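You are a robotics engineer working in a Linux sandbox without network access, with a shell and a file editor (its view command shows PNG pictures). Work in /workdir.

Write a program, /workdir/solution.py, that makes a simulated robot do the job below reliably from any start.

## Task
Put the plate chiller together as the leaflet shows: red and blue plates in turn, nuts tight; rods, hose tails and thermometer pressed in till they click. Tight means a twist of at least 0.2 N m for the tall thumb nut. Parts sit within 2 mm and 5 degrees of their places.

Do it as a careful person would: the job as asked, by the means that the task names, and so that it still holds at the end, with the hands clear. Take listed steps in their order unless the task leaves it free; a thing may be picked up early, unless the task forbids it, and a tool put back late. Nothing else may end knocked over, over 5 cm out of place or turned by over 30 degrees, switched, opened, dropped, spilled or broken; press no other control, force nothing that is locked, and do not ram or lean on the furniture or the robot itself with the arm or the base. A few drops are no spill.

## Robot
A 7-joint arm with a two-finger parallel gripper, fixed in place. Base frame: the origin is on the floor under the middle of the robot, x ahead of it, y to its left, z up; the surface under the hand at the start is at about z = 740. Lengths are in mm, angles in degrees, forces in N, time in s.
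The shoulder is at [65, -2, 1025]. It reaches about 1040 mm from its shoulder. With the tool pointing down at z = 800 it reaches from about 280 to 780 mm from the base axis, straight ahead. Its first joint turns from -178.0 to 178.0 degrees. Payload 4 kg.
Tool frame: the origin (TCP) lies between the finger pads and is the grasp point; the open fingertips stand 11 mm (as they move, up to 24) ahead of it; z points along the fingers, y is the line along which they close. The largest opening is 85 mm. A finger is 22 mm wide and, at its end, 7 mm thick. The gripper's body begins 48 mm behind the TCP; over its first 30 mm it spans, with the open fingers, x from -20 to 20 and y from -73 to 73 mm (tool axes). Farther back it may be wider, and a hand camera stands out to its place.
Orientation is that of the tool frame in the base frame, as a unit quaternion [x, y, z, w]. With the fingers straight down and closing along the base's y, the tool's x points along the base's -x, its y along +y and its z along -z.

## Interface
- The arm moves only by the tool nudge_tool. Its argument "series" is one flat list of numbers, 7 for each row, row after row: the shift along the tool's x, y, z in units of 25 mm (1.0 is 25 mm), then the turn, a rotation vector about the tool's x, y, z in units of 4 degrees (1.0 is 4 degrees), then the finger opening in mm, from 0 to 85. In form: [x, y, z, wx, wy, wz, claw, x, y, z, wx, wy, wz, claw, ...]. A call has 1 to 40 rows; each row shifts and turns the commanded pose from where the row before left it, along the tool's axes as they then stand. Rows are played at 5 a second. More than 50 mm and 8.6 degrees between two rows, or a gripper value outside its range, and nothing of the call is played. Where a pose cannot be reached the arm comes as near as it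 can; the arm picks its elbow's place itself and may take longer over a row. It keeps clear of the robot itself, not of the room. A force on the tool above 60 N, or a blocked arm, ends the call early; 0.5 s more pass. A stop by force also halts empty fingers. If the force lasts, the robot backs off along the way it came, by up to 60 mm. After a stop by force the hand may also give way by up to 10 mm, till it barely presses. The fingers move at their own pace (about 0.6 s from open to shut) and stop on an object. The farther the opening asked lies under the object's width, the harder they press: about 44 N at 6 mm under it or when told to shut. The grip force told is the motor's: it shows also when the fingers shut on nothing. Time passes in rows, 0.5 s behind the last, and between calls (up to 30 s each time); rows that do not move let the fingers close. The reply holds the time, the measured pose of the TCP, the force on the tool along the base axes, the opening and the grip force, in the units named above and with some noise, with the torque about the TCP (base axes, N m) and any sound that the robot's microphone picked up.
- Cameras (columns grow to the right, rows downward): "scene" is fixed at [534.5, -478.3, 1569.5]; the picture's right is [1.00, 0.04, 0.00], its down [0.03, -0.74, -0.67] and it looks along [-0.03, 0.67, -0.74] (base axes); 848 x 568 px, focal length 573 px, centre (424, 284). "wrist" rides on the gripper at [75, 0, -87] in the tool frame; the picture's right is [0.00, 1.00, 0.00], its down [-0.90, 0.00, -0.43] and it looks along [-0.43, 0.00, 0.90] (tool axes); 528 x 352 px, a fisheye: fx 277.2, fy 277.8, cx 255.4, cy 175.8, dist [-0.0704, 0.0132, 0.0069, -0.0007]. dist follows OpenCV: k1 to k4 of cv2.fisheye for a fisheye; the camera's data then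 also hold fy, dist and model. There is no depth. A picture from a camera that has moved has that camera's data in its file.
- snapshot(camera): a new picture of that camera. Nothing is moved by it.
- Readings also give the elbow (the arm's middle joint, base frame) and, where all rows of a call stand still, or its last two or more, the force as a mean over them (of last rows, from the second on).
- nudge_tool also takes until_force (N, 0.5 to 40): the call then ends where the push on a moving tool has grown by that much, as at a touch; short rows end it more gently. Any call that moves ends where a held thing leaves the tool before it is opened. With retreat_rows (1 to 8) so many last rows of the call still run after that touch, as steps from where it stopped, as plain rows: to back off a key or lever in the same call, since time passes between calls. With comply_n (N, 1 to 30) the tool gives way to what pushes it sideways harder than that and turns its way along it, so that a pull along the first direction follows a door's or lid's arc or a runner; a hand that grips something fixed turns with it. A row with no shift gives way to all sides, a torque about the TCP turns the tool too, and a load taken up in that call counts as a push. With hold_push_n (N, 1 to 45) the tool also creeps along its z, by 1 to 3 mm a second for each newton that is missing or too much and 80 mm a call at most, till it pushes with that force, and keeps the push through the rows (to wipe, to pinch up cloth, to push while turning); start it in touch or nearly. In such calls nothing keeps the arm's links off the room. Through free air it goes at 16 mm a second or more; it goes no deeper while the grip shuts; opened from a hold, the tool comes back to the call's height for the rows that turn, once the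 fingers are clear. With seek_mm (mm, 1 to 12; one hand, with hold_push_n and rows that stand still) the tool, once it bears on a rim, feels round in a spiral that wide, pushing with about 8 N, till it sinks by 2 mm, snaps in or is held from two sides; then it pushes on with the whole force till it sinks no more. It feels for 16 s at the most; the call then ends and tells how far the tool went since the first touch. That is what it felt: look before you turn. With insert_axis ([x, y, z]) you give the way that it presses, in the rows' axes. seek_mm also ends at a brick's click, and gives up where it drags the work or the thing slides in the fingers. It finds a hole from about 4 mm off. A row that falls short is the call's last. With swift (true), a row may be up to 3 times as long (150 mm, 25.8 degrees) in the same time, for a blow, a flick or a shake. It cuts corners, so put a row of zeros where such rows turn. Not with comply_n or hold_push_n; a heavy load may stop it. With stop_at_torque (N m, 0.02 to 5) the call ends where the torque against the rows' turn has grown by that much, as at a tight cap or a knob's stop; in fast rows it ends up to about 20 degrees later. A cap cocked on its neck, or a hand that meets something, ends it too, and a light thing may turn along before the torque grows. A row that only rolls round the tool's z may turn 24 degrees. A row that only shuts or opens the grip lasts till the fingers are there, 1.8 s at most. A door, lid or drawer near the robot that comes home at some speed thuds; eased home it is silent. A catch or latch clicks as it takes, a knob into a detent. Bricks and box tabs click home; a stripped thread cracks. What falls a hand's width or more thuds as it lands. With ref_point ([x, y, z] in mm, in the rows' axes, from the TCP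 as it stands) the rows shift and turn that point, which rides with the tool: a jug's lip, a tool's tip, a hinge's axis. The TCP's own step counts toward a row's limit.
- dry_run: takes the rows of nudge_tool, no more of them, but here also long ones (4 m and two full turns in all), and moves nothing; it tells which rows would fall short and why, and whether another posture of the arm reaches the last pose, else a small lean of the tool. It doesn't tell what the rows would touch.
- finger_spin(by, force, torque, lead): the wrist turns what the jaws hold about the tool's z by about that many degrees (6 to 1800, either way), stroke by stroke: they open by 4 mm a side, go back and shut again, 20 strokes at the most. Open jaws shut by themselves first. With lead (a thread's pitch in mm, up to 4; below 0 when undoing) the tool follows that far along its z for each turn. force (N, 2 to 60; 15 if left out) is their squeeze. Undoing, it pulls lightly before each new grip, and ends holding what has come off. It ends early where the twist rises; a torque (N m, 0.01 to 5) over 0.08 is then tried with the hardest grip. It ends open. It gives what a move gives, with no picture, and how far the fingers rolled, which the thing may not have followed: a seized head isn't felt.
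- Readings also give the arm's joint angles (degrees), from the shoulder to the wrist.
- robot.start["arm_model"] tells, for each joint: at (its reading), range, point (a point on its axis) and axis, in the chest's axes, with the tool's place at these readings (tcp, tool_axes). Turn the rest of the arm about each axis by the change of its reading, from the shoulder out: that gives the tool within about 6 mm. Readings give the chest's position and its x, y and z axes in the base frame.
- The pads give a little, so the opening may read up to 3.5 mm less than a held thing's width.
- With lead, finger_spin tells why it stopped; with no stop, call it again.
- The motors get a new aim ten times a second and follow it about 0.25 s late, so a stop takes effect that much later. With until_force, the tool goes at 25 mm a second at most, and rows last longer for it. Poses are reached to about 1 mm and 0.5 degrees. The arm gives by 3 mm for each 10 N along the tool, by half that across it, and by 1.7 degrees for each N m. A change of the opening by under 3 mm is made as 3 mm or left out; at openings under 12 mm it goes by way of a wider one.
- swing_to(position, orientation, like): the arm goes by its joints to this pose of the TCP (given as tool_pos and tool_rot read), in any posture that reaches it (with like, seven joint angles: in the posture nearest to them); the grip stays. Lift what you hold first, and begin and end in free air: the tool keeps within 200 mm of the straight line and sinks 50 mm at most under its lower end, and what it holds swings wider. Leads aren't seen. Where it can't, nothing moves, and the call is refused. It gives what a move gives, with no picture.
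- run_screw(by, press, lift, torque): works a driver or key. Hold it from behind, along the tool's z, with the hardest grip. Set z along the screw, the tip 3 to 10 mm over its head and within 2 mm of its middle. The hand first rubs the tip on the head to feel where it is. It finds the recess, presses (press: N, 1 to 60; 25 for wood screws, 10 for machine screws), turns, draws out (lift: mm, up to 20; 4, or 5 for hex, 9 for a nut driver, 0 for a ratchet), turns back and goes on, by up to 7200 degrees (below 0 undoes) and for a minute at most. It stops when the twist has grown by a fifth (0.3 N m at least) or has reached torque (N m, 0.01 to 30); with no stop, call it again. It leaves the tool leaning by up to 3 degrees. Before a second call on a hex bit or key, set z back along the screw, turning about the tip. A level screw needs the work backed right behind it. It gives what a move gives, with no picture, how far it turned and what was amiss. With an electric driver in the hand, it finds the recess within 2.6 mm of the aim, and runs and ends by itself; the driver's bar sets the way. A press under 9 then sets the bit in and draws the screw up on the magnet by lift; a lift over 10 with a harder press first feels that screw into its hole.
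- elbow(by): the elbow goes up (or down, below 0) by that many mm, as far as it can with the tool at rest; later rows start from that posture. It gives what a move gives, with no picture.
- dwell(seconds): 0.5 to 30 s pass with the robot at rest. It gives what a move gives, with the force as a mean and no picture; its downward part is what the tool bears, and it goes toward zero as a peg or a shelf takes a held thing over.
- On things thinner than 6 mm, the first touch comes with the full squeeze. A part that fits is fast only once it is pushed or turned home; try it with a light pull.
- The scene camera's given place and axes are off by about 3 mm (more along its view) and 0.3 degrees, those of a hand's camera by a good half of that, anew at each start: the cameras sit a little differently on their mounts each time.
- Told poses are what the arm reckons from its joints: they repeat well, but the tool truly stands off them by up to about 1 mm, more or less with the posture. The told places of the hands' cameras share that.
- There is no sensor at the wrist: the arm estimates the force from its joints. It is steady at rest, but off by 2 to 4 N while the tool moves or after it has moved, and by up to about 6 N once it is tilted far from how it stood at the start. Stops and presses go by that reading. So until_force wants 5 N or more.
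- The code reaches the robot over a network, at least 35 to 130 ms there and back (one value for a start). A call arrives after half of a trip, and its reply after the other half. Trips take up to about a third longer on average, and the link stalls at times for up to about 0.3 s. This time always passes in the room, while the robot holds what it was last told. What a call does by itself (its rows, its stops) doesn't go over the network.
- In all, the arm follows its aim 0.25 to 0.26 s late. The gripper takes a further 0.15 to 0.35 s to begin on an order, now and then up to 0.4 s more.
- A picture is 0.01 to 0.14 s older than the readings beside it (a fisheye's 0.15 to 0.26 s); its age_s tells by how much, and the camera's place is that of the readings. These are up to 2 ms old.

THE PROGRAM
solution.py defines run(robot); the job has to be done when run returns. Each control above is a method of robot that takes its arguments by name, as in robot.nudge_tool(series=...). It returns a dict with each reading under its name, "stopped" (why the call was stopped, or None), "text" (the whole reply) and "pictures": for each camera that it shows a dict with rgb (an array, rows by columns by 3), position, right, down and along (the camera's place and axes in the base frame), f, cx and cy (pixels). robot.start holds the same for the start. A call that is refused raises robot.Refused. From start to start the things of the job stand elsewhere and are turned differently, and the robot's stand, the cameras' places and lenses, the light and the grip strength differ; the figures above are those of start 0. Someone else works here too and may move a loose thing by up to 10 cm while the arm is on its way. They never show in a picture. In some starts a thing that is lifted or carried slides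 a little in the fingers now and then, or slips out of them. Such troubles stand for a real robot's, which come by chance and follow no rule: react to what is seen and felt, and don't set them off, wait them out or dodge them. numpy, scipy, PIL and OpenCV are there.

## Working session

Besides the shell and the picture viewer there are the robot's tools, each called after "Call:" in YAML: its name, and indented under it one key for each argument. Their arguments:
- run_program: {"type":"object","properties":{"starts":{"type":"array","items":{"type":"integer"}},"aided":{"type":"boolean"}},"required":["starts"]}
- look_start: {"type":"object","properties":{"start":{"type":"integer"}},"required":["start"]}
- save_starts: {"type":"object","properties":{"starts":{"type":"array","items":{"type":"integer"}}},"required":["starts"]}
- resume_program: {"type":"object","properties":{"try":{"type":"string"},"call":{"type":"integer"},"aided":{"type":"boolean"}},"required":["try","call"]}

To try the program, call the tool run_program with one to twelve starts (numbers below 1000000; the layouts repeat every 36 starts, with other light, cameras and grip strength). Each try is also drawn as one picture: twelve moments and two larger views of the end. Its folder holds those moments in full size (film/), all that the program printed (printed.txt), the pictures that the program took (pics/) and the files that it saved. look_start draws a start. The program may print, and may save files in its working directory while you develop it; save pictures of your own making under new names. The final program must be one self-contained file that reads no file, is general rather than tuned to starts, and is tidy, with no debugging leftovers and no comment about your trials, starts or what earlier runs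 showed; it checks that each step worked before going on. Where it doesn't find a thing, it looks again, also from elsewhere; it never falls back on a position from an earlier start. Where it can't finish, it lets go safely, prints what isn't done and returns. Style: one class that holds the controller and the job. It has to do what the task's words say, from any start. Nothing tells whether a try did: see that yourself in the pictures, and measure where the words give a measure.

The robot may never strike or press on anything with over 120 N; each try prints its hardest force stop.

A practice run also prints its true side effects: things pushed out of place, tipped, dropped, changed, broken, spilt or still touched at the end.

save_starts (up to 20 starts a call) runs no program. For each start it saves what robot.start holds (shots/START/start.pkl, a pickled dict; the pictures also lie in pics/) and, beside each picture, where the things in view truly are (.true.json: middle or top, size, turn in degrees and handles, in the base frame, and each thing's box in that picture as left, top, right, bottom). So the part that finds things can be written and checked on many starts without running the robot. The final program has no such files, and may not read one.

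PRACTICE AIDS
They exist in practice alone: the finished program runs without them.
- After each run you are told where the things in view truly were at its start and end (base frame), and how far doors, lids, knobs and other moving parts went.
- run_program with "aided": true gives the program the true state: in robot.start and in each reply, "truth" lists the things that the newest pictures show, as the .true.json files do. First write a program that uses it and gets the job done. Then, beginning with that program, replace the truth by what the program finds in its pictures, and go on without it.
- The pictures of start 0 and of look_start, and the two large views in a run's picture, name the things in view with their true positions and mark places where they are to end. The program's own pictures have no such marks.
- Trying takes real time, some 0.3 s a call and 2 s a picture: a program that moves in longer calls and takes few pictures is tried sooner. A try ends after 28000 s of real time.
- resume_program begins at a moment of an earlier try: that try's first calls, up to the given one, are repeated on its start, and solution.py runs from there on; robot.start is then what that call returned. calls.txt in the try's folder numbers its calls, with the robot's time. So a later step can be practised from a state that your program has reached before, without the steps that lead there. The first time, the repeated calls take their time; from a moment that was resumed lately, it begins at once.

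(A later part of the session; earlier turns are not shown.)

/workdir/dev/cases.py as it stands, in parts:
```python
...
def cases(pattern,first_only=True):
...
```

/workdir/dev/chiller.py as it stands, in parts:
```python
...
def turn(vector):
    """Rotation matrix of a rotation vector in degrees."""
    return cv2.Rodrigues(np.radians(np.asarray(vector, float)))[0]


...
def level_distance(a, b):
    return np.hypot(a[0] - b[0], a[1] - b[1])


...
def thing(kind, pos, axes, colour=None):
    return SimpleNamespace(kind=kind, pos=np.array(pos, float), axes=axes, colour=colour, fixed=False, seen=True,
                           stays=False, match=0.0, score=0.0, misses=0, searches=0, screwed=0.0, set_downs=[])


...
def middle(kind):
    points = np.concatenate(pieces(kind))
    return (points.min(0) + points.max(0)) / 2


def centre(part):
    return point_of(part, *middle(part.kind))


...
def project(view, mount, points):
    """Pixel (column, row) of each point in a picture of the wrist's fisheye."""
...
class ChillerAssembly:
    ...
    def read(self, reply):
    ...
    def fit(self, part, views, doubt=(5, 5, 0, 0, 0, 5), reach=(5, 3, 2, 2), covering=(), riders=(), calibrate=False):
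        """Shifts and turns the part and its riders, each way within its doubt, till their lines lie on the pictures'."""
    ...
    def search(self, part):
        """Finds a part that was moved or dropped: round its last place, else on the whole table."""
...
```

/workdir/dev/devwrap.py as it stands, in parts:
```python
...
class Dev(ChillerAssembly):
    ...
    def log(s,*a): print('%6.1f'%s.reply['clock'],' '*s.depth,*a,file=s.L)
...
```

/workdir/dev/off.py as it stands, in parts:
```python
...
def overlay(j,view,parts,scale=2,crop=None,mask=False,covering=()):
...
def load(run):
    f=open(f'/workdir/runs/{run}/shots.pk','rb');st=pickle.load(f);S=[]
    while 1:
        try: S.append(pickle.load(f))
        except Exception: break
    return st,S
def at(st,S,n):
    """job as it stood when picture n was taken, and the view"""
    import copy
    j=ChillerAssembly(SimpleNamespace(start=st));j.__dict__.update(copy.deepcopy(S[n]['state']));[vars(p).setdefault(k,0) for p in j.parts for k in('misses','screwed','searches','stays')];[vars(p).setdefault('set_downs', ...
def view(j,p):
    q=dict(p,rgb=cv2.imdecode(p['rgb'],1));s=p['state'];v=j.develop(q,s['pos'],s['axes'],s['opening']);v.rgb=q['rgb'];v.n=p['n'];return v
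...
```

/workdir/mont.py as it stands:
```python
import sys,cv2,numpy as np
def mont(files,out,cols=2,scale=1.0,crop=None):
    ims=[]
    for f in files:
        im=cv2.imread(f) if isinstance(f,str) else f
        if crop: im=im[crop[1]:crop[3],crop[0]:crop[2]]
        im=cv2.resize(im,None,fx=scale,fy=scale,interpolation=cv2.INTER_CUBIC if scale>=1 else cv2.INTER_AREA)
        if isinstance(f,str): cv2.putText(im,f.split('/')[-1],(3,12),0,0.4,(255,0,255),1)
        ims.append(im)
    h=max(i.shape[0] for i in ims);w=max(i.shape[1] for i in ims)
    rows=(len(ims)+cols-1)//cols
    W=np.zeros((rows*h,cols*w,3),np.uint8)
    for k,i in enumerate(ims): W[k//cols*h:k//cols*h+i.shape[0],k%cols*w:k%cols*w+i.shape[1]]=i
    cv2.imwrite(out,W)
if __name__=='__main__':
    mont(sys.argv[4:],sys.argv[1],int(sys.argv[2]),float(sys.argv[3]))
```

Call:
run_program:
  starts: [124,125,126,127,128,129,130,131,132,133,134,135]

```text
start 124: the program ran to its end; ended at 1717 s after 1097 calls; force stops 0; side effects: none; picture: runs/022_start124/film.png
truly, at the start (base frame, mm): chiller base middle [558.0, 354.0, 782.0], turned -45.0 degrees; red gasket plate middle [187.0, 507.0, 756.0], turned -30.0 degrees; red gasket plate middle [230.0, 582.0, 756.0], turned -30.0 degrees; red gasket plate middle [274.0, 656.0, 756.0], turned -30.0 degrees; red gasket plate middle [317.0, 730.0, 756.0], turned -30.0 degrees; blue gasket plate middle [616.0, -49.0, 756.0], turned -45.0 degrees; blue gasket plate middle [677.0, 12.0, 756.0], turned -45.0 degrees; blue gasket plate middle [737.0, 73.0, 756.0], turned -45.0 degrees; blue gasket plate middle [798.0, 134.0, 756.0], turned -45.0 degrees; black pressure plate middle [317.0, 323.0, 754.0], turned -50.0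 degrees; brass guide rod middle [458.0, 216.0, 791.0], turned -34.0 degrees; brass guide rod middle [568.0, 143.0, 791.0], turned -34.0 degrees; tall thumb nut middle [447.0, 447.0, 753.0], turned -161.0 degrees; tall thumb nut middle [405.0, 555.0, 753.0], turned 135.0 degrees; tall thumb nut middle [466.0, 6.0, 753.0], turned 24.0 degrees; tall thumb nut middle [636.0, 230.0, 753.0], turned -69.0 degrees
truly, at the end (base frame, mm): chiller base middle [558.0, 354.0, 782.0], turned -45.0 degrees; red gasket plate middle [559.0, 355.0, 782.0], turned 135.0 degrees; red gasket plate middle [558.0, 355.0, 774.0], turned 135.0 degrees; red gasket plate middle [559.0, 354.0, 757.0], turned 135.0 degrees; red gasket plate middle [559.0, 354.0, 765.0], turned 135.0 degrees; blue gasket plate middle [558.0, 355.0, 786.0], turned -45.0 degrees; blue gasket plate middle [558.0, 355.0, 778.0], turned -45.0 degrees; blue gasket plate middle [559.0, 355.0, 761.0], turned -45.0 degrees; blue gasket plate middle [558.0, 354.0, 770.0], turned -45.0 degrees; black pressure plate middle [558.0, 355.0, 802.0], turned 135.0 degrees; brass guide rod middle [617.0, 295.0, 782.0], turned -35.0 degrees; brass guide rod middle [499.0, 414.0, 782.0], turned -5.0 degrees; tall thumb nut middle [497.0, 356.0, 812.0], turned 172.0 degrees; tall thumb nut middle [557.0, 415.0, 812.0], turned -15.0 degrees; tall thumb nut middle [619.0, 353.0, 812.0], turned -37.0 degrees; tall thumb nut middle [559.0, 293.0, 812.0], turned -117.0 degrees
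The plate chiller is put together.

start 125: the program ran to its end; ended at 1706 s after 1107 calls; force stops 0; side effects: none; picture: runs/022_start125/film.png
truly, at the start (base frame, mm): chiller base middle [474.0, 389.0, 782.0], turned -45.0 degrees; red gasket plate middle [95.0, 523.0, 756.0], turned -38.0 degrees; red gasket plate middle [148.0, 590.0, 756.0], turned -38.0 degrees; red gasket plate middle [201.0, 658.0, 756.0], turned -38.0 degrees; red gasket plate middle [254.0, 725.0, 756.0], turned -38.0 degrees; blue gasket plate middle [593.0, -16.0, 756.0], turned -38.0 degrees; blue gasket plate middle [646.0, 51.0, 756.0], turned -38.0 degrees; blue gasket plate middle [699.0, 119.0, 756.0], turned -38.0 degrees; blue gasket plate middle [753.0, 186.0, 756.0], turned -38.0 degrees; black pressure plate middle [286.0, 336.0, 754.0], turned -45.0 degrees; brass guide rod middle [447.0, 252.0, 791.0], turned -56.0 degrees; brass guide rod middle [521.0, 143.0, 791.0], turned -56.0 degrees; tall thumb nut middle [447.0, 573.0, 753.0], turned 103.0 degrees; tall thumb nut middle [568.0, 439.0, 753.0], turned -107.0 degrees; tall thumb nut middle [568.0, 292.0, 753.0], turned -164.0 degrees; tall thumb nut middle [384.0, 526.0, 753.0], turned -155.0 degrees
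truly, at the end (base frame, mm): chiller base middle [474.0, 389.0, 782.0], turned -45.0 degrees; red gasket plate middle [473.0, 390.0, 782.0], turned 135.0 degrees; red gasket plate middle [474.0, 389.0, 774.0], turned 135.0 degrees; red gasket plate middle [473.0, 389.0, 757.0], turned 135.0 degrees; red gasket plate middle [473.0, 389.0, 765.0], turned 135.0 degrees; blue gasket plate middle [474.0, 389.0, 786.0], turned -45.0 degrees; blue gasket plate middle [474.0, 390.0, 778.0], turned -45.0 degrees; blue gasket plate middle [474.0, 389.0, 770.0], turned -45.0 degrees; blue gasket plate middle [474.0, 389.0, 761.0], turned -45.0 degrees; black pressure plate middle [473.0, 390.0, 802.0], turned 135.0 degrees; brass guide rod middle [533.0, 330.0, 782.0], turned -55.0 degrees; brass guide rod middle [414.0, 448.0, 782.0], turned -25.0 degrees; tall thumb nut middle [472.0, 450.0, 812.0], turned -46.0 degrees; tall thumb nut middle [475.0, 328.0, 812.0], turned 133.0 degrees; tall thumb nut middle [534.0, 388.0, 812.0], turned 173.0 degrees; tall thumb nut middle [413.0, 390.0, 812.0], turned 83.0 degrees
The plate chiller is put together.

start 126: the program ran to its end; ended at 1770 s after 1126 calls; force stops 0; side effects: none; picture: runs/022_start126/film.png
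truly, at the start (base frame, mm): chiller base middle [497.0, 309.0, 782.0], turned -46.0 degrees; red gasket plate middle [133.0, 505.0, 756.0], turned -67.0 degrees; red gasket plate middle [212.0, 538.0, 756.0], turned -67.0 degrees; red gasket plate middle [292.0, 571.0, 756.0], turned -67.0 degrees; red gasket plate middle [371.0, 604.0, 756.0], turned -67.0 degrees; blue gasket plate middle [683.0, -28.0, 756.0], turned -55.0 degrees; blue gasket plate middle [753.0, 22.0, 756.0], turned -55.0 degrees; blue gasket plate middle [823.0, 72.0, 756.0], turned -55.0 degrees; blue gasket plate middle [893.0, 121.0, 756.0], turned -55.0 degrees; black pressure plate middle [319.0, 225.0, 754.0], turned -46.0 degrees; brass guide rod middle [445.0, 146.0, 791.0], turned -45.0 degrees; brass guide rod middle [539.0, 53.0, 791.0], turned -45.0 degrees; tall thumb nut middle [570.0, 383.0, 753.0], turned -53.0 degrees; tall thumb nut middle [459.0, 469.0, 753.0], turned -71.0 degrees; tall thumb nut middle [392.0, 49.0, 753.0], turned 55.0 degrees; tall thumb nut middle [746.0, 174.0, 753.0], turned 44.0 degrees
truly, at the end (base frame, mm): chiller base middle [497.0, 309.0, 782.0], turned -46.0 degrees; red gasket plate middle [497.0, 309.0, 782.0], turned 134.0 degrees; red gasket plate middle [497.0, 310.0, 774.0], turned 134.0 degrees; red gasket plate middle [496.0, 309.0, 765.0], turned 134.0 degrees; red gasket plate middle [496.0, 309.0, 757.0], turned 134.0 degrees; blue gasket plate middle [496.0, 310.0, 786.0], turned -46.0 degrees; blue gasket plate middle [497.0, 309.0, 761.0], turned -46.0 degrees; blue gasket plate middle [497.0, 309.0, 770.0], turned -46.0 degrees; blue gasket plate middle [497.0, 310.0, 778.0], turned -46.0 degrees; black pressure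 plate middle [496.0, 310.0, 802.0], turned -46.0 degrees; brass guide rod middle [555.0, 249.0, 782.0], turned -36.0 degrees; brass guide rod middle [438.0, 370.0, 782.0], turned 4.0 degrees; tall thumb nut middle [497.0, 248.0, 812.0], turned 151.0 degrees; tall thumb nut middle [436.0, 312.0, 812.0], turned -161.0 degrees; tall thumb nut middle [557.0, 307.0, 812.0], turned -44.0 degrees; tall thumb nut middle [496.0, 370.0, 812.0], turned -58.0 degrees
The plate chiller is put together.

start 127: the program ran to its end; ended at 2039 s after 1261 calls; force stops 1, the hardest at 60 N; side effects: none; picture: runs/022_start127/film.png
truly, at the start (base frame, mm): chiller base middle [510.0, -160.0, 782.0], turned -90.0 degrees; red gasket plate middle [338.0, 151.0, 756.0], turned -80.0 degrees; red gasket plate middle [423.0, 167.0, 756.0], turned -80.0 degrees; red gasket plate middle [507.0, 182.0, 756.0], turned -80.0 degrees; red gasket plate middle [592.0, 198.0, 756.0], turned -80.0 degrees; blue gasket plate middle [317.0, -483.0, 756.0], turned -92.0 degrees; blue gasket plate middle [403.0, -485.0, 756.0], turned -92.0 degrees; blue gasket plate middle [489.0, -487.0, 756.0], turned -92.0 degrees; blue gasket plate middle [575.0, -490.0, 756.0], turned -92.0 degrees; black pressure plate middle [340.0, -65.0, 754.0], turned -90.0 degrees; brass guide rod middle [368.0, -212.0, 791.0], turned -90.0 degrees; brass guide rod middle [368.0, -344.0, 791.0], turned -90.0 degrees; tall thumb nut middle [250.0, 122.0, 753.0], turned 116.0 degrees; tall thumb nut middle [614.0, -100.0, 753.0], turned 153.0 degrees; tall thumb nut middle [558.0, -310.0, 753.0], turned 95.0 degrees; tall thumb nut middle [251.0, -159.0, 753.0], turned -63.0 degrees
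truly, at the end (base frame, mm): chiller base middle [510.0, -160.0, 782.0], turned -90.0 degrees; red gasket plate middle [510.0, -159.0, 782.0], turned 90.0 degrees; red gasket plate middle [510.0, -160.0, 774.0], turned 90.0 degrees; red gasket plate middle [510.0, -159.0, 765.0], turned -90.0 degrees; red gasket plate middle [510.0, -160.0, 757.0], turned 90.0 degrees; blue gasket plate middle [510.0, -159.0, 786.0], turned -90.0 degrees; blue gasket plate middle [510.0, -159.0, 778.0], turned -90.0 degrees; blue gasket plate middle [511.0, -160.0, 770.0], turned -90.0 degrees; blue gasket plate middle [509.0, -160.0, 761.0], turned -90.0 degrees; black pressure plate middle [511.0, -160.0, 802.0], turned -90.0 degrees; brass guide rod middle [510.0, -244.0, 782.0], turned -64.0 degrees; brass guide rod middle [510.0, -76.0, 782.0], turned -50.0 degrees; tall thumb nut middle [552.0, -204.0, 812.0], turned -28.0 degrees; tall thumb nut middle [468.0, -204.0, 812.0], turned 35.0 degrees; tall thumb nut middle [552.0, -116.0, 812.0], turned -6.0 degrees; tall thumb nut middle [468.0, -116.0, 812.0], turned -110.0 degrees
Trying again: the red gasket plate slipped out of the fingers.
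Trying again: the fingers missed the red gasket plate.
Trying again: the fingers missed the blue hose tail.
Trying again: the fingers missed the blue hose tail.
Trying again: the fingers missed the blue hose tail.
The plate chiller is put together.

start 128: the program ran to its end; ended at 2155 s after 1293 calls; force stops 0; side effects: none; picture: runs/022_start128/film.png
truly, at the start (base frame, mm): chiller base middle [510.0, -160.0, 782.0], turned -90.0 degrees; red gasket plate middle [382.0, 151.0, 756.0], turned -66.0 degrees; red gasket plate middle [461.0, 186.0, 756.0], turned -66.0 degrees; red gasket plate middle [540.0, 220.0, 756.0], turned -66.0 degrees; red gasket plate middle [619.0, 254.0, 756.0], turned -66.0 degrees; blue gasket plate middle [340.0, -518.0, 756.0], turned -95.0 degrees; blue gasket plate middle [425.0, -526.0, 756.0], turned -95.0 degrees; blue gasket plate middle [511.0, -534.0, 756.0], turned -95.0 degrees; blue gasket plate middle [597.0, -542.0, 756.0], turned -95.0 degrees; black pressure plate middle [335.0, -119.0, 754.0], turned -180.0 degrees; brass guide rod middle [368.0, -212.0, 791.0], turned -90.0 degrees; brass guide rod middle [368.0, -344.0, 791.0], turned -90.0 degrees; tall thumb nut middle [369.0, 12.0, 753.0], turned -142.0 degrees; tall thumb nut middle [577.0, 22.0, 753.0], turned 143.0 degrees; tall thumb nut middle [576.0, -302.0, 753.0], turned -99.0 degrees; tall thumb nut middle [459.0, -298.0, 753.0], turned -30.0 degrees
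truly, at the end (base frame, mm): chiller base middle [510.0, -160.0, 782.0], turned -90.0 degrees; red gasket plate middle [510.0, -160.0, 782.0], turned 90.0 degrees; red gasket plate middle [510.0, -161.0, 774.0], turned 90.0 degrees; red gasket plate middle [510.0, -161.0, 765.0], turned 90.0 degrees; red gasket plate middle [509.0, -161.0, 757.0], turned 90.0 degrees; blue gasket plate middle [511.0, -160.0, 786.0], turned -90.0 degrees; blue gasket plate middle [511.0, -161.0, 778.0], turned -90.0 degrees; blue gasket plate middle [511.0, -161.0, 761.0], turned -90.0 degrees; blue gasket plate middle [510.0, -160.0, 770.0], turned -90.0 degrees; black pressure plate middle [510.0, -160.0, 802.0], turned 90.0 degrees; brass guide rod middle [510.0, -244.0, 782.0], turned -80.0 degrees; brass guide rod middle [510.0, -76.0, 782.0], turned -50.0 degrees; tall thumb nut middle [552.0, -204.0, 812.0], turned 112.0 degrees; tall thumb nut middle [468.0, -204.0, 812.0], turned 0.0 degrees; tall thumb nut middle [552.0, -116.0, 812.0], turned 152.0 degrees; tall thumb nut middle [468.0, -116.0, 812.0], turned -55.0 degrees
Trying again: the fingers missed the blue hose tail.
Trying again: the fingers missed the blue hose tail.
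Trying again: the red hose tail is not where it was.
Trying again: the thermometer does not find its hole.
Trying again: the thermometer did not click.
The plate chiller is put together.

start 129: the program ran to its end; ended at 1715 s after 1088 calls; force stops 0; side effects: none; picture: runs/022_start129/film.png
truly, at the start (base frame, mm): chiller base middle [515.0, 309.0, 782.0], turned -22.0 degrees; red gasket plate middle [134.0, 407.0, 756.0], turned -45.0 degrees; red gasket plate middle [195.0, 467.0, 756.0], turned -45.0 degrees; red gasket plate middle [256.0, 528.0, 756.0], turned -45.0 degrees; red gasket plate middle [317.0, 588.0, 756.0], turned -45.0 degrees; blue gasket plate middle [712.0, -90.0, 756.0], turned -29.0 degrees; blue gasket plate middle [754.0, -16.0, 756.0], turned -29.0 degrees; blue gasket plate middle [796.0, 59.0, 756.0], turned -29.0 degrees; blue gasket plate middle [839.0, 134.0, 756.0], turned -29.0 degrees; black pressure plate middle [294.0, 222.0, 754.0], turned 89.0 degrees; brass guide rod middle [485.0, 107.0, 791.0], turned -46.0 degrees; brass guide rod middle [577.0, 12.0, 791.0], turned -46.0 degrees; tall thumb nut middle [396.0, 125.0, 753.0], turned 58.0 degrees; tall thumb nut middle [424.0, 446.0, 753.0], turned -141.0 degrees; tall thumb nut middle [639.0, 68.0, 753.0], turned -146.0 degrees; tall thumb nut middle [440.0, 162.0, 753.0], turned -22.0 degrees
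truly, at the end (base frame, mm): chiller base middle [516.0, 309.0, 782.0], turned -22.0 degrees; red gasket plate middle [516.0, 310.0, 782.0], turned 158.0 degrees; red gasket plate middle [515.0, 309.0, 774.0], turned 158.0 degrees; red gasket plate middle [516.0, 309.0, 765.0], turned 158.0 degrees; red gasket plate middle [516.0, 309.0, 757.0], turned 158.0 degrees; blue gasket plate middle [516.0, 309.0, 761.0], turned -22.0 degrees; blue gasket plate middle [515.0, 309.0, 778.0], turned -22.0 degrees; blue gasket plate middle [516.0, 310.0, 770.0], turned -22.0 degrees; black pressure plate middle [516.0, 310.0, 802.0], turned -22.0 degrees; brass guide rod middle [593.0, 278.0, 782.0], turned -32.0 degrees; brass guide rod middle [438.0, 341.0, 782.0], turned 8.0 degrees; tall thumb nut middle [572.0, 332.0, 812.0], turned -5.0 degrees; tall thumb nut middle [540.0, 254.0, 812.0], turned 93.0 degrees; tall thumb nut middle [491.0, 365.0, 812.0], turned 138.0 degrees; tall thumb nut middle [459.0, 287.0, 812.0], turned -69.0 degrees; red hose tail middle [451.0, 321.0, 824.0], turned -26.0 degrees
Trying again: the blue gasket plate is not where it was.
solution.py:488: RuntimeWarning: invalid value encountered in scalar divide
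  ran = self.send([[0, 0, 0, 0, 0, angle / count / 4, self.claw]] * count, **options)
The plate chiller is put together.

start 130: the program ran to its end; ended at 1710 s after 1080 calls; force stops 0; side effects: none; picture: runs/022_start130/film.png
truly, at the start (base frame, mm): chiller base middle [438.0, 424.0, 782.0], turned -45.0 degrees; red gasket plate middle [56.0, 558.0, 756.0], turned -51.0 degrees; red gasket plate middle [123.0, 612.0, 756.0], turned -51.0 degrees; red gasket plate middle [190.0, 666.0, 756.0], turned -51.0 degrees; red gasket plate middle [257.0, 719.0, 756.0], turned -51.0 degrees; blue gasket plate middle [516.0, 45.0, 756.0], turned -53.0 degrees; blue gasket plate middle [585.0, 96.0, 756.0], turned -53.0 degrees; blue gasket plate middle [654.0, 148.0, 756.0], turned -53.0 degrees; blue gasket plate middle [722.0, 199.0, 756.0], turned -53.0 degrees; black pressure plate middle [230.0, 362.0, 754.0], turned -43.0 degrees; brass guide rod middle [346.0, 282.0, 791.0], turned -48.0 degrees; brass guide rod middle [435.0, 185.0, 791.0], turned -48.0 degrees; tall thumb nut middle [304.0, 433.0, 753.0], turned -141.0 degrees; tall thumb nut middle [554.0, 457.0, 753.0], turned -88.0 degrees; tall thumb nut middle [495.0, 285.0, 753.0], turned 12.0 degrees; tall thumb nut middle [718.0, 316.0, 753.0], turned -68.0 degrees
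truly, at the end (base frame, mm): chiller base middle [439.0, 425.0, 782.0], turned -45.0 degrees; red gasket plate middle [438.0, 425.0, 782.0], turned -45.0 degrees; red gasket plate middle [438.0, 425.0, 774.0], turned -45.0 degrees; red gasket plate middle [438.0, 424.0, 757.0], turned -45.0 degrees; red gasket plate middle [438.0, 425.0, 765.0], turned -45.0 degrees; blue gasket plate middle [438.0, 425.0, 786.0], turned 135.0 degrees; blue gasket plate middle [439.0, 425.0, 778.0], turned 135.0 degrees; blue gasket plate middle [438.0, 425.0, 770.0], turned 135.0 degrees; blue gasket plate middle [438.0, 424.0, 761.0], turned 135.0 degrees; black pressure plate middle [438.0, 425.0, 802.0], turned -45.0 degrees; brass guide rod middle [379.0, 484.0, 782.0], turned -15.0 degrees; tall thumb nut middle [499.0, 423.0, 812.0], turned 102.0 degrees; tall thumb nut middle [440.0, 364.0, 812.0], turned 136.0 degrees; tall thumb nut middle [378.0, 426.0, 812.0], turned -66.0 degrees; tall thumb nut middle [437.0, 485.0, 812.0], turned 171.0 degrees; red hose tail middle [383.0, 459.0, 824.0], turned -110.0 degrees
Trying again: the thumb nut is not where it was.
The plate chiller is put together.

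start 131: the program ran to its end; ended at 1893 s after 1176 calls; force stops 0; side effects: none; picture: runs/022_start131/film.png
truly, at the start (base frame, mm): chiller base middle [618.0, 207.0, 782.0], turned -132.0 degrees; red gasket plate middle [126.0, 366.0, 756.0], turned -49.0 degrees; red gasket plate middle [192.0, 422.0, 756.0], turned -49.0 degrees; red gasket plate middle [257.0, 478.0, 756.0], turned -49.0 degrees; red gasket plate middle [322.0, 534.0, 756.0], turned -49.0 degrees; blue gasket plate middle [637.0, -118.0, 756.0], turned -53.0 degrees; blue gasket plate middle [706.0, -67.0, 756.0], turned -53.0 degrees; blue gasket plate middle [774.0, -15.0, 756.0], turned -53.0 degrees; blue gasket plate middle [843.0, 37.0, 756.0], turned -53.0 degrees; black pressure plate middle [360.0, 186.0, 754.0], turned -45.0 degrees; brass guide rod middle [481.0, 111.0, 791.0], turned -45.0 degrees; brass guide rod middle [574.0, 17.0, 791.0], turned -45.0 degrees; tall thumb nut middle [382.0, 320.0, 753.0], turned -123.0 degrees; tall thumb nut middle [508.0, 309.0, 753.0], turned 97.0 degrees; tall thumb nut middle [600.0, 321.0, 753.0], turned -134.0 degrees; tall thumb nut middle [563.0, 362.0, 753.0], turned -82.0 degrees
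truly, at the end (base frame, mm): chiller base middle [618.0, 207.0, 782.0], turned -132.0 degrees; red gasket plate middle [619.0, 207.0, 782.0], turned -133.0 degrees; red gasket plate middle [619.0, 207.0, 774.0], turned -132.0 degrees; red gasket plate middle [619.0, 207.0, 765.0], turned -132.0 degrees; red gasket plate middle [619.0, 207.0, 757.0], turned -133.0 degrees; blue gasket plate middle [619.0, 207.0, 786.0], turned 48.0 degrees; blue gasket plate middle [618.0, 207.0, 778.0], turned 47.0 degrees; blue gasket plate middle [618.0, 207.0, 761.0], turned 48.0 degrees; blue gasket plate middle [619.0, 207.0, 770.0], turned 48.0 degrees; black pressure plate middle [619.0, 208.0, 802.0], turned 48.0 degrees; brass guide rod middle [562.0, 145.0, 782.0], turned -53.0 degrees; brass guide rod middle [675.0, 269.0, 782.0], turned -12.0 degrees; tall thumb nut middle [620.0, 146.0, 812.0], turned 84.0 degrees; tall thumb nut middle [617.0, 268.0, 812.0], turned -25.0 degrees; tall thumb nut middle [679.0, 211.0, 812.0], turned 90.0 degrees; tall thumb nut middle [558.0, 203.0, 812.0], turned -135.0 degrees
Trying again: the red hose tail slipped out of the fingers.
Trying again: the blue hose tail is not where it was.
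The plate chiller is put together.

start 132: the program ran to its end; ended at 1912 s after 1180 calls; force stops 0; side effects: none; picture: runs/022_start132/film.png
truly, at the start (base frame, mm): chiller base middle [521.0, 278.0, 782.0], turned -44.0 degrees; red gasket plate middle [119.0, 381.0, 756.0], turned -43.0 degrees; red gasket plate middle [177.0, 444.0, 756.0], turned -43.0 degrees; red gasket plate middle [236.0, 507.0, 756.0], turned -43.0 degrees; red gasket plate middle [295.0, 570.0, 756.0], turned -43.0 degrees; blue gasket plate middle [598.0, -87.0, 756.0], turned -45.0 degrees; blue gasket plate middle [659.0, -27.0, 756.0], turned -45.0 degrees; blue gasket plate middle [720.0, 34.0, 756.0], turned -45.0 degrees; blue gasket plate middle [781.0, 95.0, 756.0], turned -45.0 degrees; black pressure plate middle [291.0, 185.0, 754.0], turned 141.0 degrees; brass guide rod middle [445.0, 146.0, 791.0], turned -45.0 degrees; brass guide rod middle [539.0, 53.0, 791.0], turned -45.0 degrees; tall thumb nut middle [380.0, 45.0, 753.0], turned 102.0 degrees; tall thumb nut middle [456.0, 636.0, 753.0], turned 87.0 degrees; tall thumb nut middle [440.0, 400.0, 753.0], turned 64.0 degrees; tall thumb nut middle [794.0, 208.0, 753.0], turned 10.0 degrees
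truly, at the end (base frame, mm): chiller base middle [521.0, 278.0, 782.0], turned -44.0 degrees; red gasket plate middle [522.0, 278.0, 782.0], turned 136.0 degrees; red gasket plate middle [522.0, 278.0, 774.0], turned 136.0 degrees; red gasket plate middle [522.0, 278.0, 765.0], turned 136.0 degrees; red gasket plate middle [522.0, 277.0, 757.0], turned 136.0 degrees; blue gasket plate middle [521.0, 277.0, 778.0], turned -44.0 degrees; blue gasket plate middle [522.0, 278.0, 770.0], turned -44.0 degrees; blue gasket plate middle [521.0, 278.0, 761.0], turned -44.0 degrees; black pressure plate middle [521.0, 279.0, 802.0], turned 136.0 degrees; brass guide rod middle [582.0, 219.0, 782.0], turned -34.0 degrees; brass guide rod middle [461.0, 336.0, 782.0], turned -4.0 degrees; tall thumb nut middle [582.0, 277.0, 812.0], turned 13.0 degrees; tall thumb nut middle [524.0, 217.0, 812.0], turned -18.0 degrees; tall thumb nut middle [461.0, 278.0, 812.0], turned -82.0 degrees; tall thumb nut middle [519.0, 338.0, 812.0], turned 13.0 degrees; red hose tail middle [577.0, 245.0, 824.0], turned -174.0 degrees
Trying again: the fingers missed the blue hose tail.
Trying again: the fingers missed the blue hose tail.
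Trying again: the fingers missed the blue hose tail.
The plate chiller is put together.

start 133: the program ran to its end; ended at 1791 s after 1116 calls; force stops 1, the hardest at 60 N; side effects: none; picture: runs/022_start133/film.png
truly, at the start (base frame, mm): chiller base middle [509.0, 283.0, 782.0], turned -45.0 degrees; red gasket plate middle [115.0, 399.0, 756.0], turned -40.0 degrees; red gasket plate middle [170.0, 465.0, 756.0], turned -40.0 degrees; red gasket plate middle [225.0, 531.0, 756.0], turned -40.0 degrees; red gasket plate middle [280.0, 597.0, 756.0], turned -40.0 degrees; blue gasket plate middle [631.0, -68.0, 756.0], turned -59.0 degrees; blue gasket plate middle [705.0, -24.0, 756.0], turned -59.0 degrees; blue gasket plate middle [779.0, 20.0, 756.0], turned -59.0 degrees; blue gasket plate middle [853.0, 63.0, 756.0], turned -59.0 degrees; black pressure plate middle [322.0, 230.0, 754.0], turned -45.0 degrees; brass guide rod middle [445.0, 146.0, 791.0], turned -45.0 degrees; brass guide rod middle [539.0, 53.0, 791.0], turned -45.0 degrees; tall thumb nut middle [468.0, 450.0, 753.0], turned 136.0 degrees; tall thumb nut middle [328.0, 426.0, 753.0], turned 51.0 degrees; tall thumb nut middle [662.0, 213.0, 753.0], turned -110.0 degrees; tall thumb nut middle [478.0, 190.0, 753.0], turned 4.0 degrees
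truly, at the end (base frame, mm): chiller base middle [509.0, 283.0, 782.0], turned -45.0 degrees; red gasket plate middle [509.0, 283.0, 782.0], turned 135.0 degrees; red gasket plate middle [508.0, 283.0, 774.0], turned 135.0 degrees; red gasket plate middle [509.0, 284.0, 765.0], turned 135.0 degrees; red gasket plate middle [508.0, 283.0, 757.0], turned 135.0 degrees; blue gasket plate middle [509.0, 284.0, 786.0], turned -45.0 degrees; blue gasket plate middle [509.0, 283.0, 778.0], turned -45.0 degrees; blue gasket plate middle [510.0, 283.0, 761.0], turned -45.0 degrees; blue gasket plate middle [508.0, 284.0, 770.0], turned -45.0 degrees; black pressure plate middle [509.0, 284.0, 802.0], turned -45.0 degrees; brass guide rod middle [568.0, 224.0, 782.0], turned -35.0 degrees; brass guide rod middle [449.0, 343.0, 782.0], turned -5.0 degrees; tall thumb nut middle [510.0, 222.0, 812.0], turned 1.0 degrees; tall thumb nut middle [448.0, 285.0, 812.0], turned -64.0 degrees; tall thumb nut middle [507.0, 344.0, 812.0], turned 140.0 degrees; tall thumb nut middle [570.0, 282.0, 812.0], turned -87.0 degrees
The plate chiller is put together.

start 134: the program ran to its end; ended at 1835 s after 970 calls; force stops 0; side effects: none; picture: runs/022_start134/film.png
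truly, at the start (base frame, mm): chiller base middle [466.0, 346.0, 782.0], turned -43.0 degrees; red gasket plate middle [213.0, 531.0, 756.0], turned -26.0 degrees; red gasket plate middle [250.0, 608.0, 756.0], turned -26.0 degrees; red gasket plate middle [288.0, 686.0, 756.0], turned -26.0 degrees; red gasket plate middle [325.0, 763.0, 756.0], turned -26.0 degrees; blue gasket plate middle [616.0, -40.0, 756.0], turned -40.0 degrees; blue gasket plate middle [671.0, 26.0, 756.0], turned -40.0 degrees; blue gasket plate middle [726.0, 92.0, 756.0], turned -40.0 degrees; blue gasket plate middle [782.0, 158.0, 756.0], turned -40.0 degrees; black pressure plate middle [306.0, 294.0, 754.0], turned -48.0 degrees; brass guide rod middle [438.0, 191.0, 791.0], turned -43.0 degrees; brass guide rod middle [535.0, 101.0, 791.0], turned -43.0 degrees; tall thumb nut middle [352.0, 445.0, 753.0], turned 159.0 degrees; tall thumb nut middle [121.0, 387.0, 753.0], turned -41.0 degrees; tall thumb nut middle [606.0, 217.0, 753.0], turned -121.0 degrees; tall thumb nut middle [830.0, 216.0, 753.0], turned -128.0 degrees
truly, at the end (base frame, mm): chiller base middle [466.0, 346.0, 782.0], turned -43.0 degrees; red gasket plate middle [213.0, 531.0, 756.0], turned -26.0 degrees; red gasket plate middle [250.0, 608.0, 756.0], turned -26.0 degrees; red gasket plate middle [288.0, 686.0, 756.0], turned -26.0 degrees; red gasket plate middle [325.0, 763.0, 756.0], turned -26.0 degrees; blue gasket plate middle [616.0, -40.0, 756.0], turned -40.0 degrees; blue gasket plate middle [671.0, 26.0, 756.0], turned -40.0 degrees; blue gasket plate middle [726.0, 92.0, 756.0], turned -40.0 degrees; blue gasket plate middle [782.0, 158.0, 756.0], turned -40.0 degrees; black pressure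 plate middle [306.0, 294.0, 754.0], turned -48.0 degrees; brass guide rod middle [528.0, 289.0, 782.0], turned -43.0 degrees; brass guide rod middle [403.0, 402.0, 786.0], turned -178.0 degrees; tall thumb nut middle [352.0, 445.0, 753.0], turned 159.0 degrees; tall thumb nut middle [121.0, 387.0, 753.0], turned -41.0 degrees; tall thumb nut middle [606.0, 217.0, 753.0], turned -121.0 degrees; tall thumb nut middle [830.0, 216.0, 753.0], turned -128.0 degrees
Trying again: the guide rod slipped out of the fingers.
Trying again: the guide rod did not click.
Trying again: the guide rod did not click.
Trying again: the guide rod did not click.
Trying again: the guide rod did not click.
Trying again: the guide rod did not click.
Trying again: the guide rod did not click.
Trying again: the guide rod did not click.
Trying again: the guide rod did not click.
Trying again: the guide rod did not click.
Trying again: the guide rod did not click.
Stopped: the guide rod did not click. Not done: guide rods, gasket plates, pressure plate, thumb nuts, hose tails, thermometer

start 135: the program ran to its end; ended at 1682 s after 1097 calls; force stops 0; side effects: none; picture: runs/022_start135/film.png
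truly, at the start (base frame, mm): chiller base middle [474.0, 318.0, 782.0], turned -45.0 degrees; red gasket plate middle [86.0, 455.0, 756.0], turned -47.0 degrees; red gasket plate middle [149.0, 514.0, 756.0], turned -47.0 degrees; red gasket plate middle [212.0, 572.0, 756.0], turned -47.0 degrees; red gasket plate middle [275.0, 630.0, 756.0], turned -47.0 degrees; blue gasket plate middle [583.0, -66.0, 756.0], turned -36.0 degrees; blue gasket plate middle [634.0, 3.0, 756.0], turned -36.0 degrees; blue gasket plate middle [685.0, 72.0, 756.0], turned -36.0 degrees; blue gasket plate middle [736.0, 142.0, 756.0], turned -36.0 degrees; black pressure plate middle [285.0, 280.0, 754.0], turned -45.0 degrees; brass guide rod middle [422.0, 177.0, 791.0], turned -36.0 degrees; brass guide rod middle [529.0, 99.0, 791.0], turned -36.0 degrees; tall thumb nut middle [174.0, 237.0, 753.0], turned -123.0 degrees; tall thumb nut middle [368.0, 429.0, 753.0], turned 87.0 degrees; tall thumb nut middle [606.0, 226.0, 753.0], turned 138.0 degrees; tall thumb nut middle [557.0, 372.0, 753.0], turned -102.0 degrees
truly, at the end (base frame, mm): chiller base middle [473.0, 319.0, 782.0], turned -45.0 degrees; red gasket plate middle [473.0, 318.0, 782.0], turned 135.0 degrees; red gasket plate middle [473.0, 319.0, 774.0], turned 135.0 degrees; red gasket plate middle [473.0, 319.0, 765.0], turned 135.0 degrees; red gasket plate middle [473.0, 318.0, 757.0], turned 135.0 degrees; blue gasket plate middle [473.0, 319.0, 786.0], turned -45.0 degrees; blue gasket plate middle [473.0, 318.0, 778.0], turned -45.0 degrees; blue gasket plate middle [474.0, 318.0, 770.0], turned -45.0 degrees; blue gasket plate middle [474.0, 318.0, 761.0], turned -45.0 degrees; black pressure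 plate middle [473.0, 320.0, 802.0], turned 135.0 degrees; brass guide rod middle [533.0, 259.0, 782.0], turned -35.0 degrees; brass guide rod middle [414.0, 378.0, 782.0], turned 5.0 degrees; tall thumb nut middle [534.0, 317.0, 812.0], turned 107.0 degrees; tall thumb nut middle [413.0, 320.0, 812.0], turned -65.0 degrees; tall thumb nut middle [472.0, 379.0, 812.0], turned -171.0 degrees; tall thumb nut middle [475.0, 258.0, 812.0], turned 135.0 degrees
Trying again: the thumb nut slipped out of the fingers.
The plate chiller is put together.
```

```bash
cd /workdir; ls runs | tail -3; grep -v "travel:\|swing:\|twist" runs/022_start134/log.txt | awk '$1+0>=95 && $1+0<=480 && $1 ~ /^[0-9]/' | grep -v "look_at\|move:" | cut -c1-170 | head -90
```

```text
022_start133
022_start134
022_start135
  97.8      confirm: #11 True base [465.5 346.3 740. ] y137.1 t0.0 m0.64
 101.2           > [518.9 297.  819. ] F [-0.2, -0.3, 1.8] g 7.6 ['stopped in row 9: touch']
 101.2      feel: short 23.4 at [518.9 297.  819. ] e[-0.   0.3 23.4] (6.0, 4.0)
 101.9     feel_hold: at [-0.1  0.  64. ]
 103.6    line_up: miss [  0.6   0.1 -15.3]
 105.3    feel: short 3.3 at [527.6 288.8 808.8] e[ 0.5 -0.3  3.3] (7.0, 3.0)
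 106.7         > [527.5 288.3 807.8] F [-4.7, -3.1, 17.1] g 7.6 ['heard: snap']
 106.7    feel: short 9.3 at [527.5 288.3 807.8] e[ 0.4 -0.8  9.3] (22.0, 2.0)
 111.1   press_home: clicked True
 111.1  install: done cpu 28 wall 282
 111.1  install ('rod', None)
 111.1    take guide rod [534.8 101.6 754. ] y-42.9 t0.0 m0.61 lean 0 open 24 cost 0.1
 115.6     feel: short 0.4 at [534.2 101.6 865.7] e[-0.6 -0.   0.4] ()
 116.7     confirm: #12 True guide rod [534.2 100.7 754. ] y-42.9 t0.0 m0.57
 119.9     feel: short -0.6 at [534.3 101.2 816.7] e[ 0.1  0.5 -0.6] ()
 122.4    take: open 8.0 F31 at [-0.5  0.  62.5]
 124.9          > [446.1 349.5 899.5] F [0.2, 1.7, -0.6] g 0.0 ['heard: thud', 'stopped in row 11: the held thing left the tool']
 124.9       !! send the guide rod slipped out of the fingers [446.1 349.5 899.5] [43.4 36.   2.1 83.8 -1.2 60.1  0.1]
 127.0   search guide rod [445.9 349.1 837. ] y-19.1 t0.3 m0.57
 142.3    find_anywhere: guide rod [436.3 360.5 757.1] y-148.0 t90.3 m0.69 s0.48 views [13, 14] cpu 34
 142.3   search: #14 guide rod [436.3 360.5 759.3] y-148.0 t90.3 m0.69
 142.3    plan_turn: to [513.3 449.3 765.9] lean 0 width 8 cpu 46
 142.3    take guide rod [436.3 360.5 759.3] y-148.0 t90.3 m0.69 lean 0 open 24 cost 6.6
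 164.3     feel: short -0.7 at [454.9 332.2 798.8] e[ 0.   0.2 -0.7] ()
 165.4     confirm: #15 True guide rod [437.8 360.5 759.3] y-148.6 t90.3 m0.63
 168.5          > [456.2 331.7 778.4] F [0.0, 0.5, 1.8] g 23.6 ['stopped in row 7: touch']
 168.5     feel: short 2.3 at [456.2 331.7 778.4] e[ 0.1 -0.1  2.3] (5.0, 3.0)
 170.8    take: open 7.6 F31 at [34.   0.  19.4]
 180.2     feel: short 0.9 at [513.8 449.5 763.8] e[0.5 0.2 0.9] (5.0, 3.0)
 183.5    take guide rod [546.9 442.4 744. ] y78.2 t90.0 m0.63 lean 50 open 18 cost 19.6
 193.7     feel: short 0.2 at [461.1 460.2 787.6] e[-0.3 -0.1 -0.1] ()
 194.7     confirm: #16 True guide rod [549.2 443.6 744. ] y78.3 t90.0 m0.63
 198.8          > [487.8 456.3 763.6] F [-0.9, -1.2, 0.2] g 17.6 ['stopped in row 12: touch']
 198.8     feel: short 3.0 at [487.8 456.3 763.6] e[-1.4  0.2  2.8] (5.0, 3.0)
 201.2    take: open 7.6 F30 at [-26.    0.   61.4]
 209.7     sight_hold: #17 at [-26.5   0.4  60.9] m0.67 tilt 41.2
 209.7      confirm: #17 True base [467.1 345.7 740. ] y137.1 t0.0 m0.63
 213.2           > [396.4 389.2 817.6] F [-0.6, -1.2, 0.0] g 7.6 ['stopped in row 9: touch']
 213.2      feel: short 21.1 at [396.4 389.2 817.6] e[ 0.8  0.2 21.1] (6.0, 4.0)
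 215.0     feel_hold: at [-25.8  -0.2  60.2]
 216.8    line_up: miss [  0.2  -0.8 -15. ]
 218.6         > [387.8 396.1 811.2] F [-0.3, -1.1, 1.9] g 7.6 ['stopped in row 6: touch']
 218.6    feel: short 7.3 at [387.8 396.1 811.2] e[ 0.3 -0.   7.3] (7.0, 3.0)
 226.5    feel: short 1.7 at [406.3 403.5 847.2] e[0.7 0.5 1.7] (7.0, 3.0)
 231.7    feel: short 23.5 at [410.  411.9 846. ] e[ 4.4  8.9 23.5] (40.0, 1.0)
 233.8    press: 45 [412.9 414.4 845.3] F[3.0, 6.7, 43.6] clicked False
 236.1    !! press_home the guide rod did not click [405.1 403.1 864.5] [ 46.4  38.2  -4.5  87.6   3.3  51.4 -29.1]
 238.2   search guide rod [405.6 403.  746.3] y-42.9 t0.0 m0.67
 252.7    find_anywhere: guide rod [329.9 638.5 753.4] y-21.7 t89.8 m0.47 s0.09 | guide rod [320.1 221.6 793.7] y34.2 t118.0 m0.35 s0.07 views [19, 20] cpu 55
 291.6    find_anywhere: guide rod [405.3 404.8 746. ] y137.2 t4.2 m0.50 s0.13 views [19, 20, 21, 22, 23, 24, 25, 26, 27] cpu 68
 323.9    find_anywhere: guide rod [405.8 404.5 749.4] y137.2 t4.9 m0.59 s0.19 views [28, 29, 30] cpu 70
 323.9   search: #30 guide rod [405.8 404.5 749.4] y137.2 t4.9 m0.59
 323.9    take guide rod [405.8 404.5 749.4] y137.2 t4.9 m0.59 lean 5 open 24 cost 0.0
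 335.6     feel: short -0.5 at [401.3 395.6 859.8] e[-0.  -0.5 -0.5] ()
 336.6     confirm: #31 True guide rod [406.2 404.4 749.4] y137.2 t4.9 m0.47
 339.9     feel: short -0.5 at [403.  399.4 811.9] e[-0.7 -0.2 -0.6] ()
 342.4    take: open 7.6 F31 at [ 0.4 -0.  62.7]
 345.5      confirm: #32 True base [466.7 345.7 740. ] y137.0 t0.0 m0.68
 348.8           > [413.3 395.1 818.4] F [0.8, 0.5, 0.4] g 7.6 ['stopped in row 8: touch']
 348.8      feel: short 22.0 at [413.3 395.1 818.4] e[-0.2  0.1 22. ] (6.0, 4.0)
 349.5     feel_hold: at [ 0.4  0.  63.4]
 351.2    line_up: miss [ -0.4   1.  -15.4]
 353.0         > [405.1 403.1 811.9] F [0.3, 0.9, 2.2] g 7.6 ['stopped in row 6: touch']
 353.0    feel: short 7.0 at [405.1 403.1 811.9] e[-0.6  1.1  7. ] (7.0, 3.0)
 355.2    feel: short 13.1 at [406.9 404.4 811. ] e[ 1.2  2.4 13.1] (22.0, 2.0)
 363.0    feel: short 1.6 at [406.4 403.5 847.1] e[1.2 0.5 1.6] (7.0, 3.0)
 368.2    feel: short 23.3 at [411.1 409.3 845.8] e[ 5.9  6.3 23.3] (40.0, 1.0)
 370.3    press: 45 [413.  411.1 845.3] F[1.7, 2.1, 45.2] clicked False
 372.6    !! press_home the guide rod did not click [405.7 403.2 865.1] [ 60.6  38.9  19.   87.3 -14.9  53.8   9.9]
 374.6   search guide rod [405.2 403.  746.3] y137.0 t0.0 m0.47
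 393.4    find_anywhere: guide rod [334.8 576.4 788.7] y-67.7 t123.9 m0.71 s0.12 | guide rod [406.6 402.6 745.6] y137.0 t2.8 m0.56 s0.11 views [33, 34] cpu 76
 426.1    find_anywhere:  views [35, 36, 37] cpu 80
 462.9    find_anywhere: guide rod [404.6 403.4 747.4] y137.1 t2.1 m0.52 s0.14 views [33, 34, 38, 39, 40, 41, 42, 43, 44] cpu 92
```

```bash
cd /workdir/dev; cat > _t.py <<'E'
from off import *
st,S=load('022_start134');ims=[]
for n in (12,15,16,17,18,31):
    j,v=at(st,S,n)
    p=min((p for p in j.parts if p.kind=='rod' and not p.fixed),key=lambda p:level_distance(p.pos,j.pos))
    ims.append(overlay(j,v,[],3,crop=(centre(p),(400,400))))
    u=(project(v,j.mount,np.array([p.pos,centre(p)]))+.5)*3
    cv2.circle(ims[-1],tuple(np.int32(u[0]-u[1]+200)),16,(255,0,255),1)
mont(ims,'/workdir/v/a.png',3)
E
python3 _t.py
```

```text
(no output)
```

View /workdir/v/a.png

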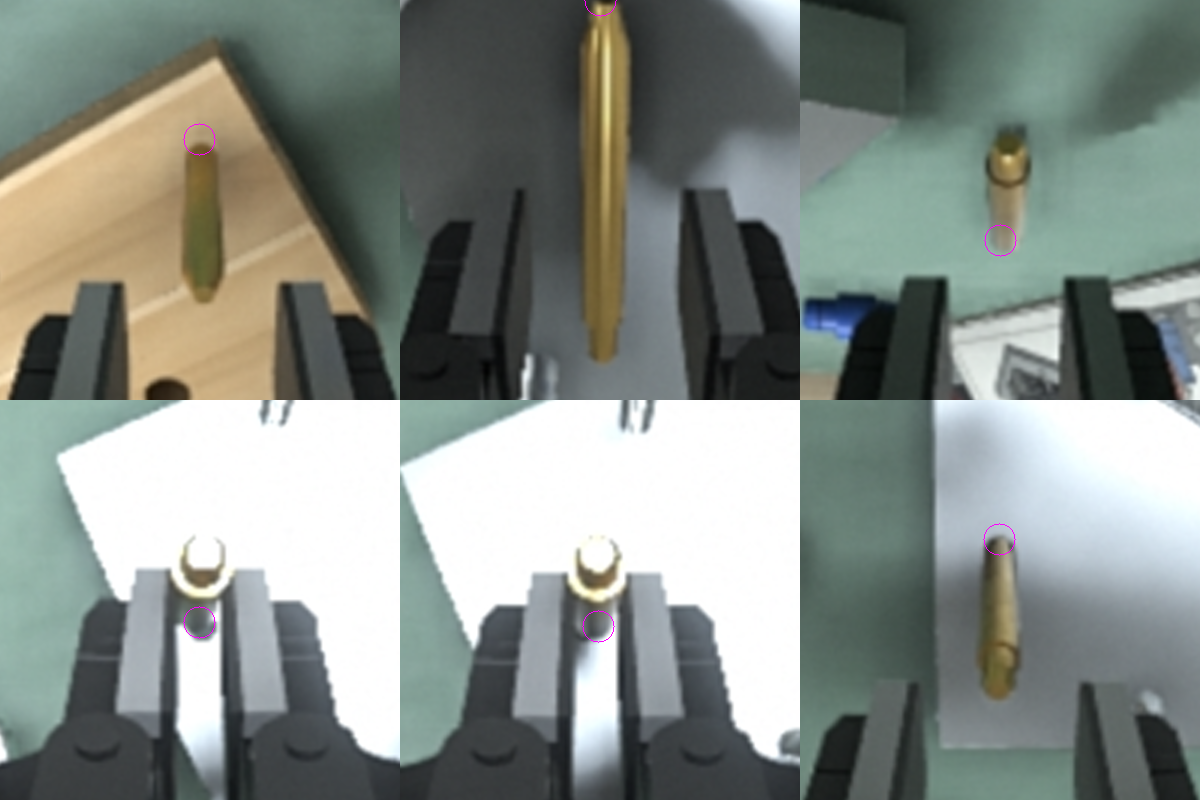

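```bash
cd /workdir/dev; cat > _t.py <<'E'
from off import *
import re
for f in sorted(glob.glob('/workdir/runs/0[12]*/log.txt')):
    run=f.split('/')[-2]
    if run<'016': continue
    L=open(f).read().split('\n');cases=[]
    for i,l in enumerate(L):
        m=re.search(r'confirm: #(\d+) True guide rod .* t(8\d|9\d)\.',l)
        if m: cases.append(int(m[1]))
    if not cases: continue
    st,S=load(run)
    for n in cases:
        j,v=at(st,S,n)
        p=min((p for p in j.parts if p.kind=='rod' and not p.fixed),key=lambda p:level_distance(centre(p),j.pos))
        out=[]
        prev=[view(j,S[i]) for i in range(n-3,n) if np.linalg.norm(S[i]['position']-centre(p))<330]
        for V in ([v],prev):
            r=[]
            for flip in (0,180):
                best=0
                for sh in (-2,0,2):
                    ax=p.axes@turn([flip,0,0]);q=thing('rod',centre(p)+sh*p.axes[:,2]-ax@middle('rod'),ax)
                    keep=j.parts;j.parts=[x for x in keep if x is not p]
                    if V: best=max(best,j.fit(q,V,(2,2,1,2,2,3),(4,3,2,2)))
                    j.parts=keep
                r.append(best)
            out.append('%.2f %+.3f (%s)'%(r[0],r[0]-r[1],[int(np.linalg.norm(w.eye-centre(p))) for w in V]))
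        print(run,n,out,'did not click' in open(f).read())
E
python3 _t.py
```

```text
016_start18 23 ['0.51 +0.021 ([148])', '0.78 +0.011 ([305, 249, 251])'] True
016_start18 27 ['0.46 -0.062 ([170])', '0.66 +0.160 ([206, 307, 295])'] True
016_start25 15 ['0.71 +0.012 ([146])', '0.68 +0.009 ([318, 250, 196])'] False
016_start25 16 ['0.66 +0.021 ([147])', '0.00 +0.001 ([233, 218, 184])'] False
016_start33 16 ['0.70 +0.063 ([160])', '0.74 +0.073 ([276, 296, 313])'] True
016_start33 17 ['0.75 +0.063 ([160])', '0.03 -0.002 ([306, 322, 141])'] True
016_start33 29 ['0.64 +0.019 ([152])', '0.65 +0.003 ([327, 247, 248])'] True
016_start33 38 ['0.67 +0.064 ([151])', '0.70 +0.029 ([327, 252, 250])'] True
016_start34 24 ['0.50 +0.086 ([158])', '0.57 +0.079 ([304, 297])'] False
016_start34 25 ['0.74 +0.029 ([148])', '0.02 +0.000 ([316, 307, 145])'] False
016_start34 29 ['0.71 +0.097 ([148])', '0.70 -0.014 ([206, 306, 297])'] False
016_start34 32 ['0.53 -0.002 ([158])', '0.54 +0.024 ([128, 294, 318])'] False
016_start34 33 ['0.73 +0.082 ([147])', '0.00 -0.015 ([296, 197])'] False
016_start6 17 ['0.36 +0.184 ([142])', '0.40 -0.004 ([256, 263, 226])'] True
016_start6 21 ['0.71 +0.034 ([147])', '0.69 +0.031 ([160, 299, 302])'] True
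016_start6 22 ['0.68 +0.102 ([146])', '0.10 +0.003 ([300, 305, 166])'] True
019_start102 15 ['0.65 +0.018 ([151])', '0.47 +0.028 ([326, 281, 294])'] False
019_start102 16 ['0.66 -0.000 ([147])', '0.00 +0.001 ([320, 292, 145])'] False
019_start106 13 ['0.63 +0.054 ([147])', '0.54 +0.044 ([195, 285, 286])'] False
019_start106 14 ['0.51 -0.157 ([147])', '0.00 -0.000 ([304, 327, 157])'] False
022_start134 15 ['0.67 +0.030 ([150])', '0.45 -0.014 ([319, 281, 292])'] True
022_start134 16 ['0.66 +0.285 ([171])', '0.00 +0.000 ([316, 181])'] True
```

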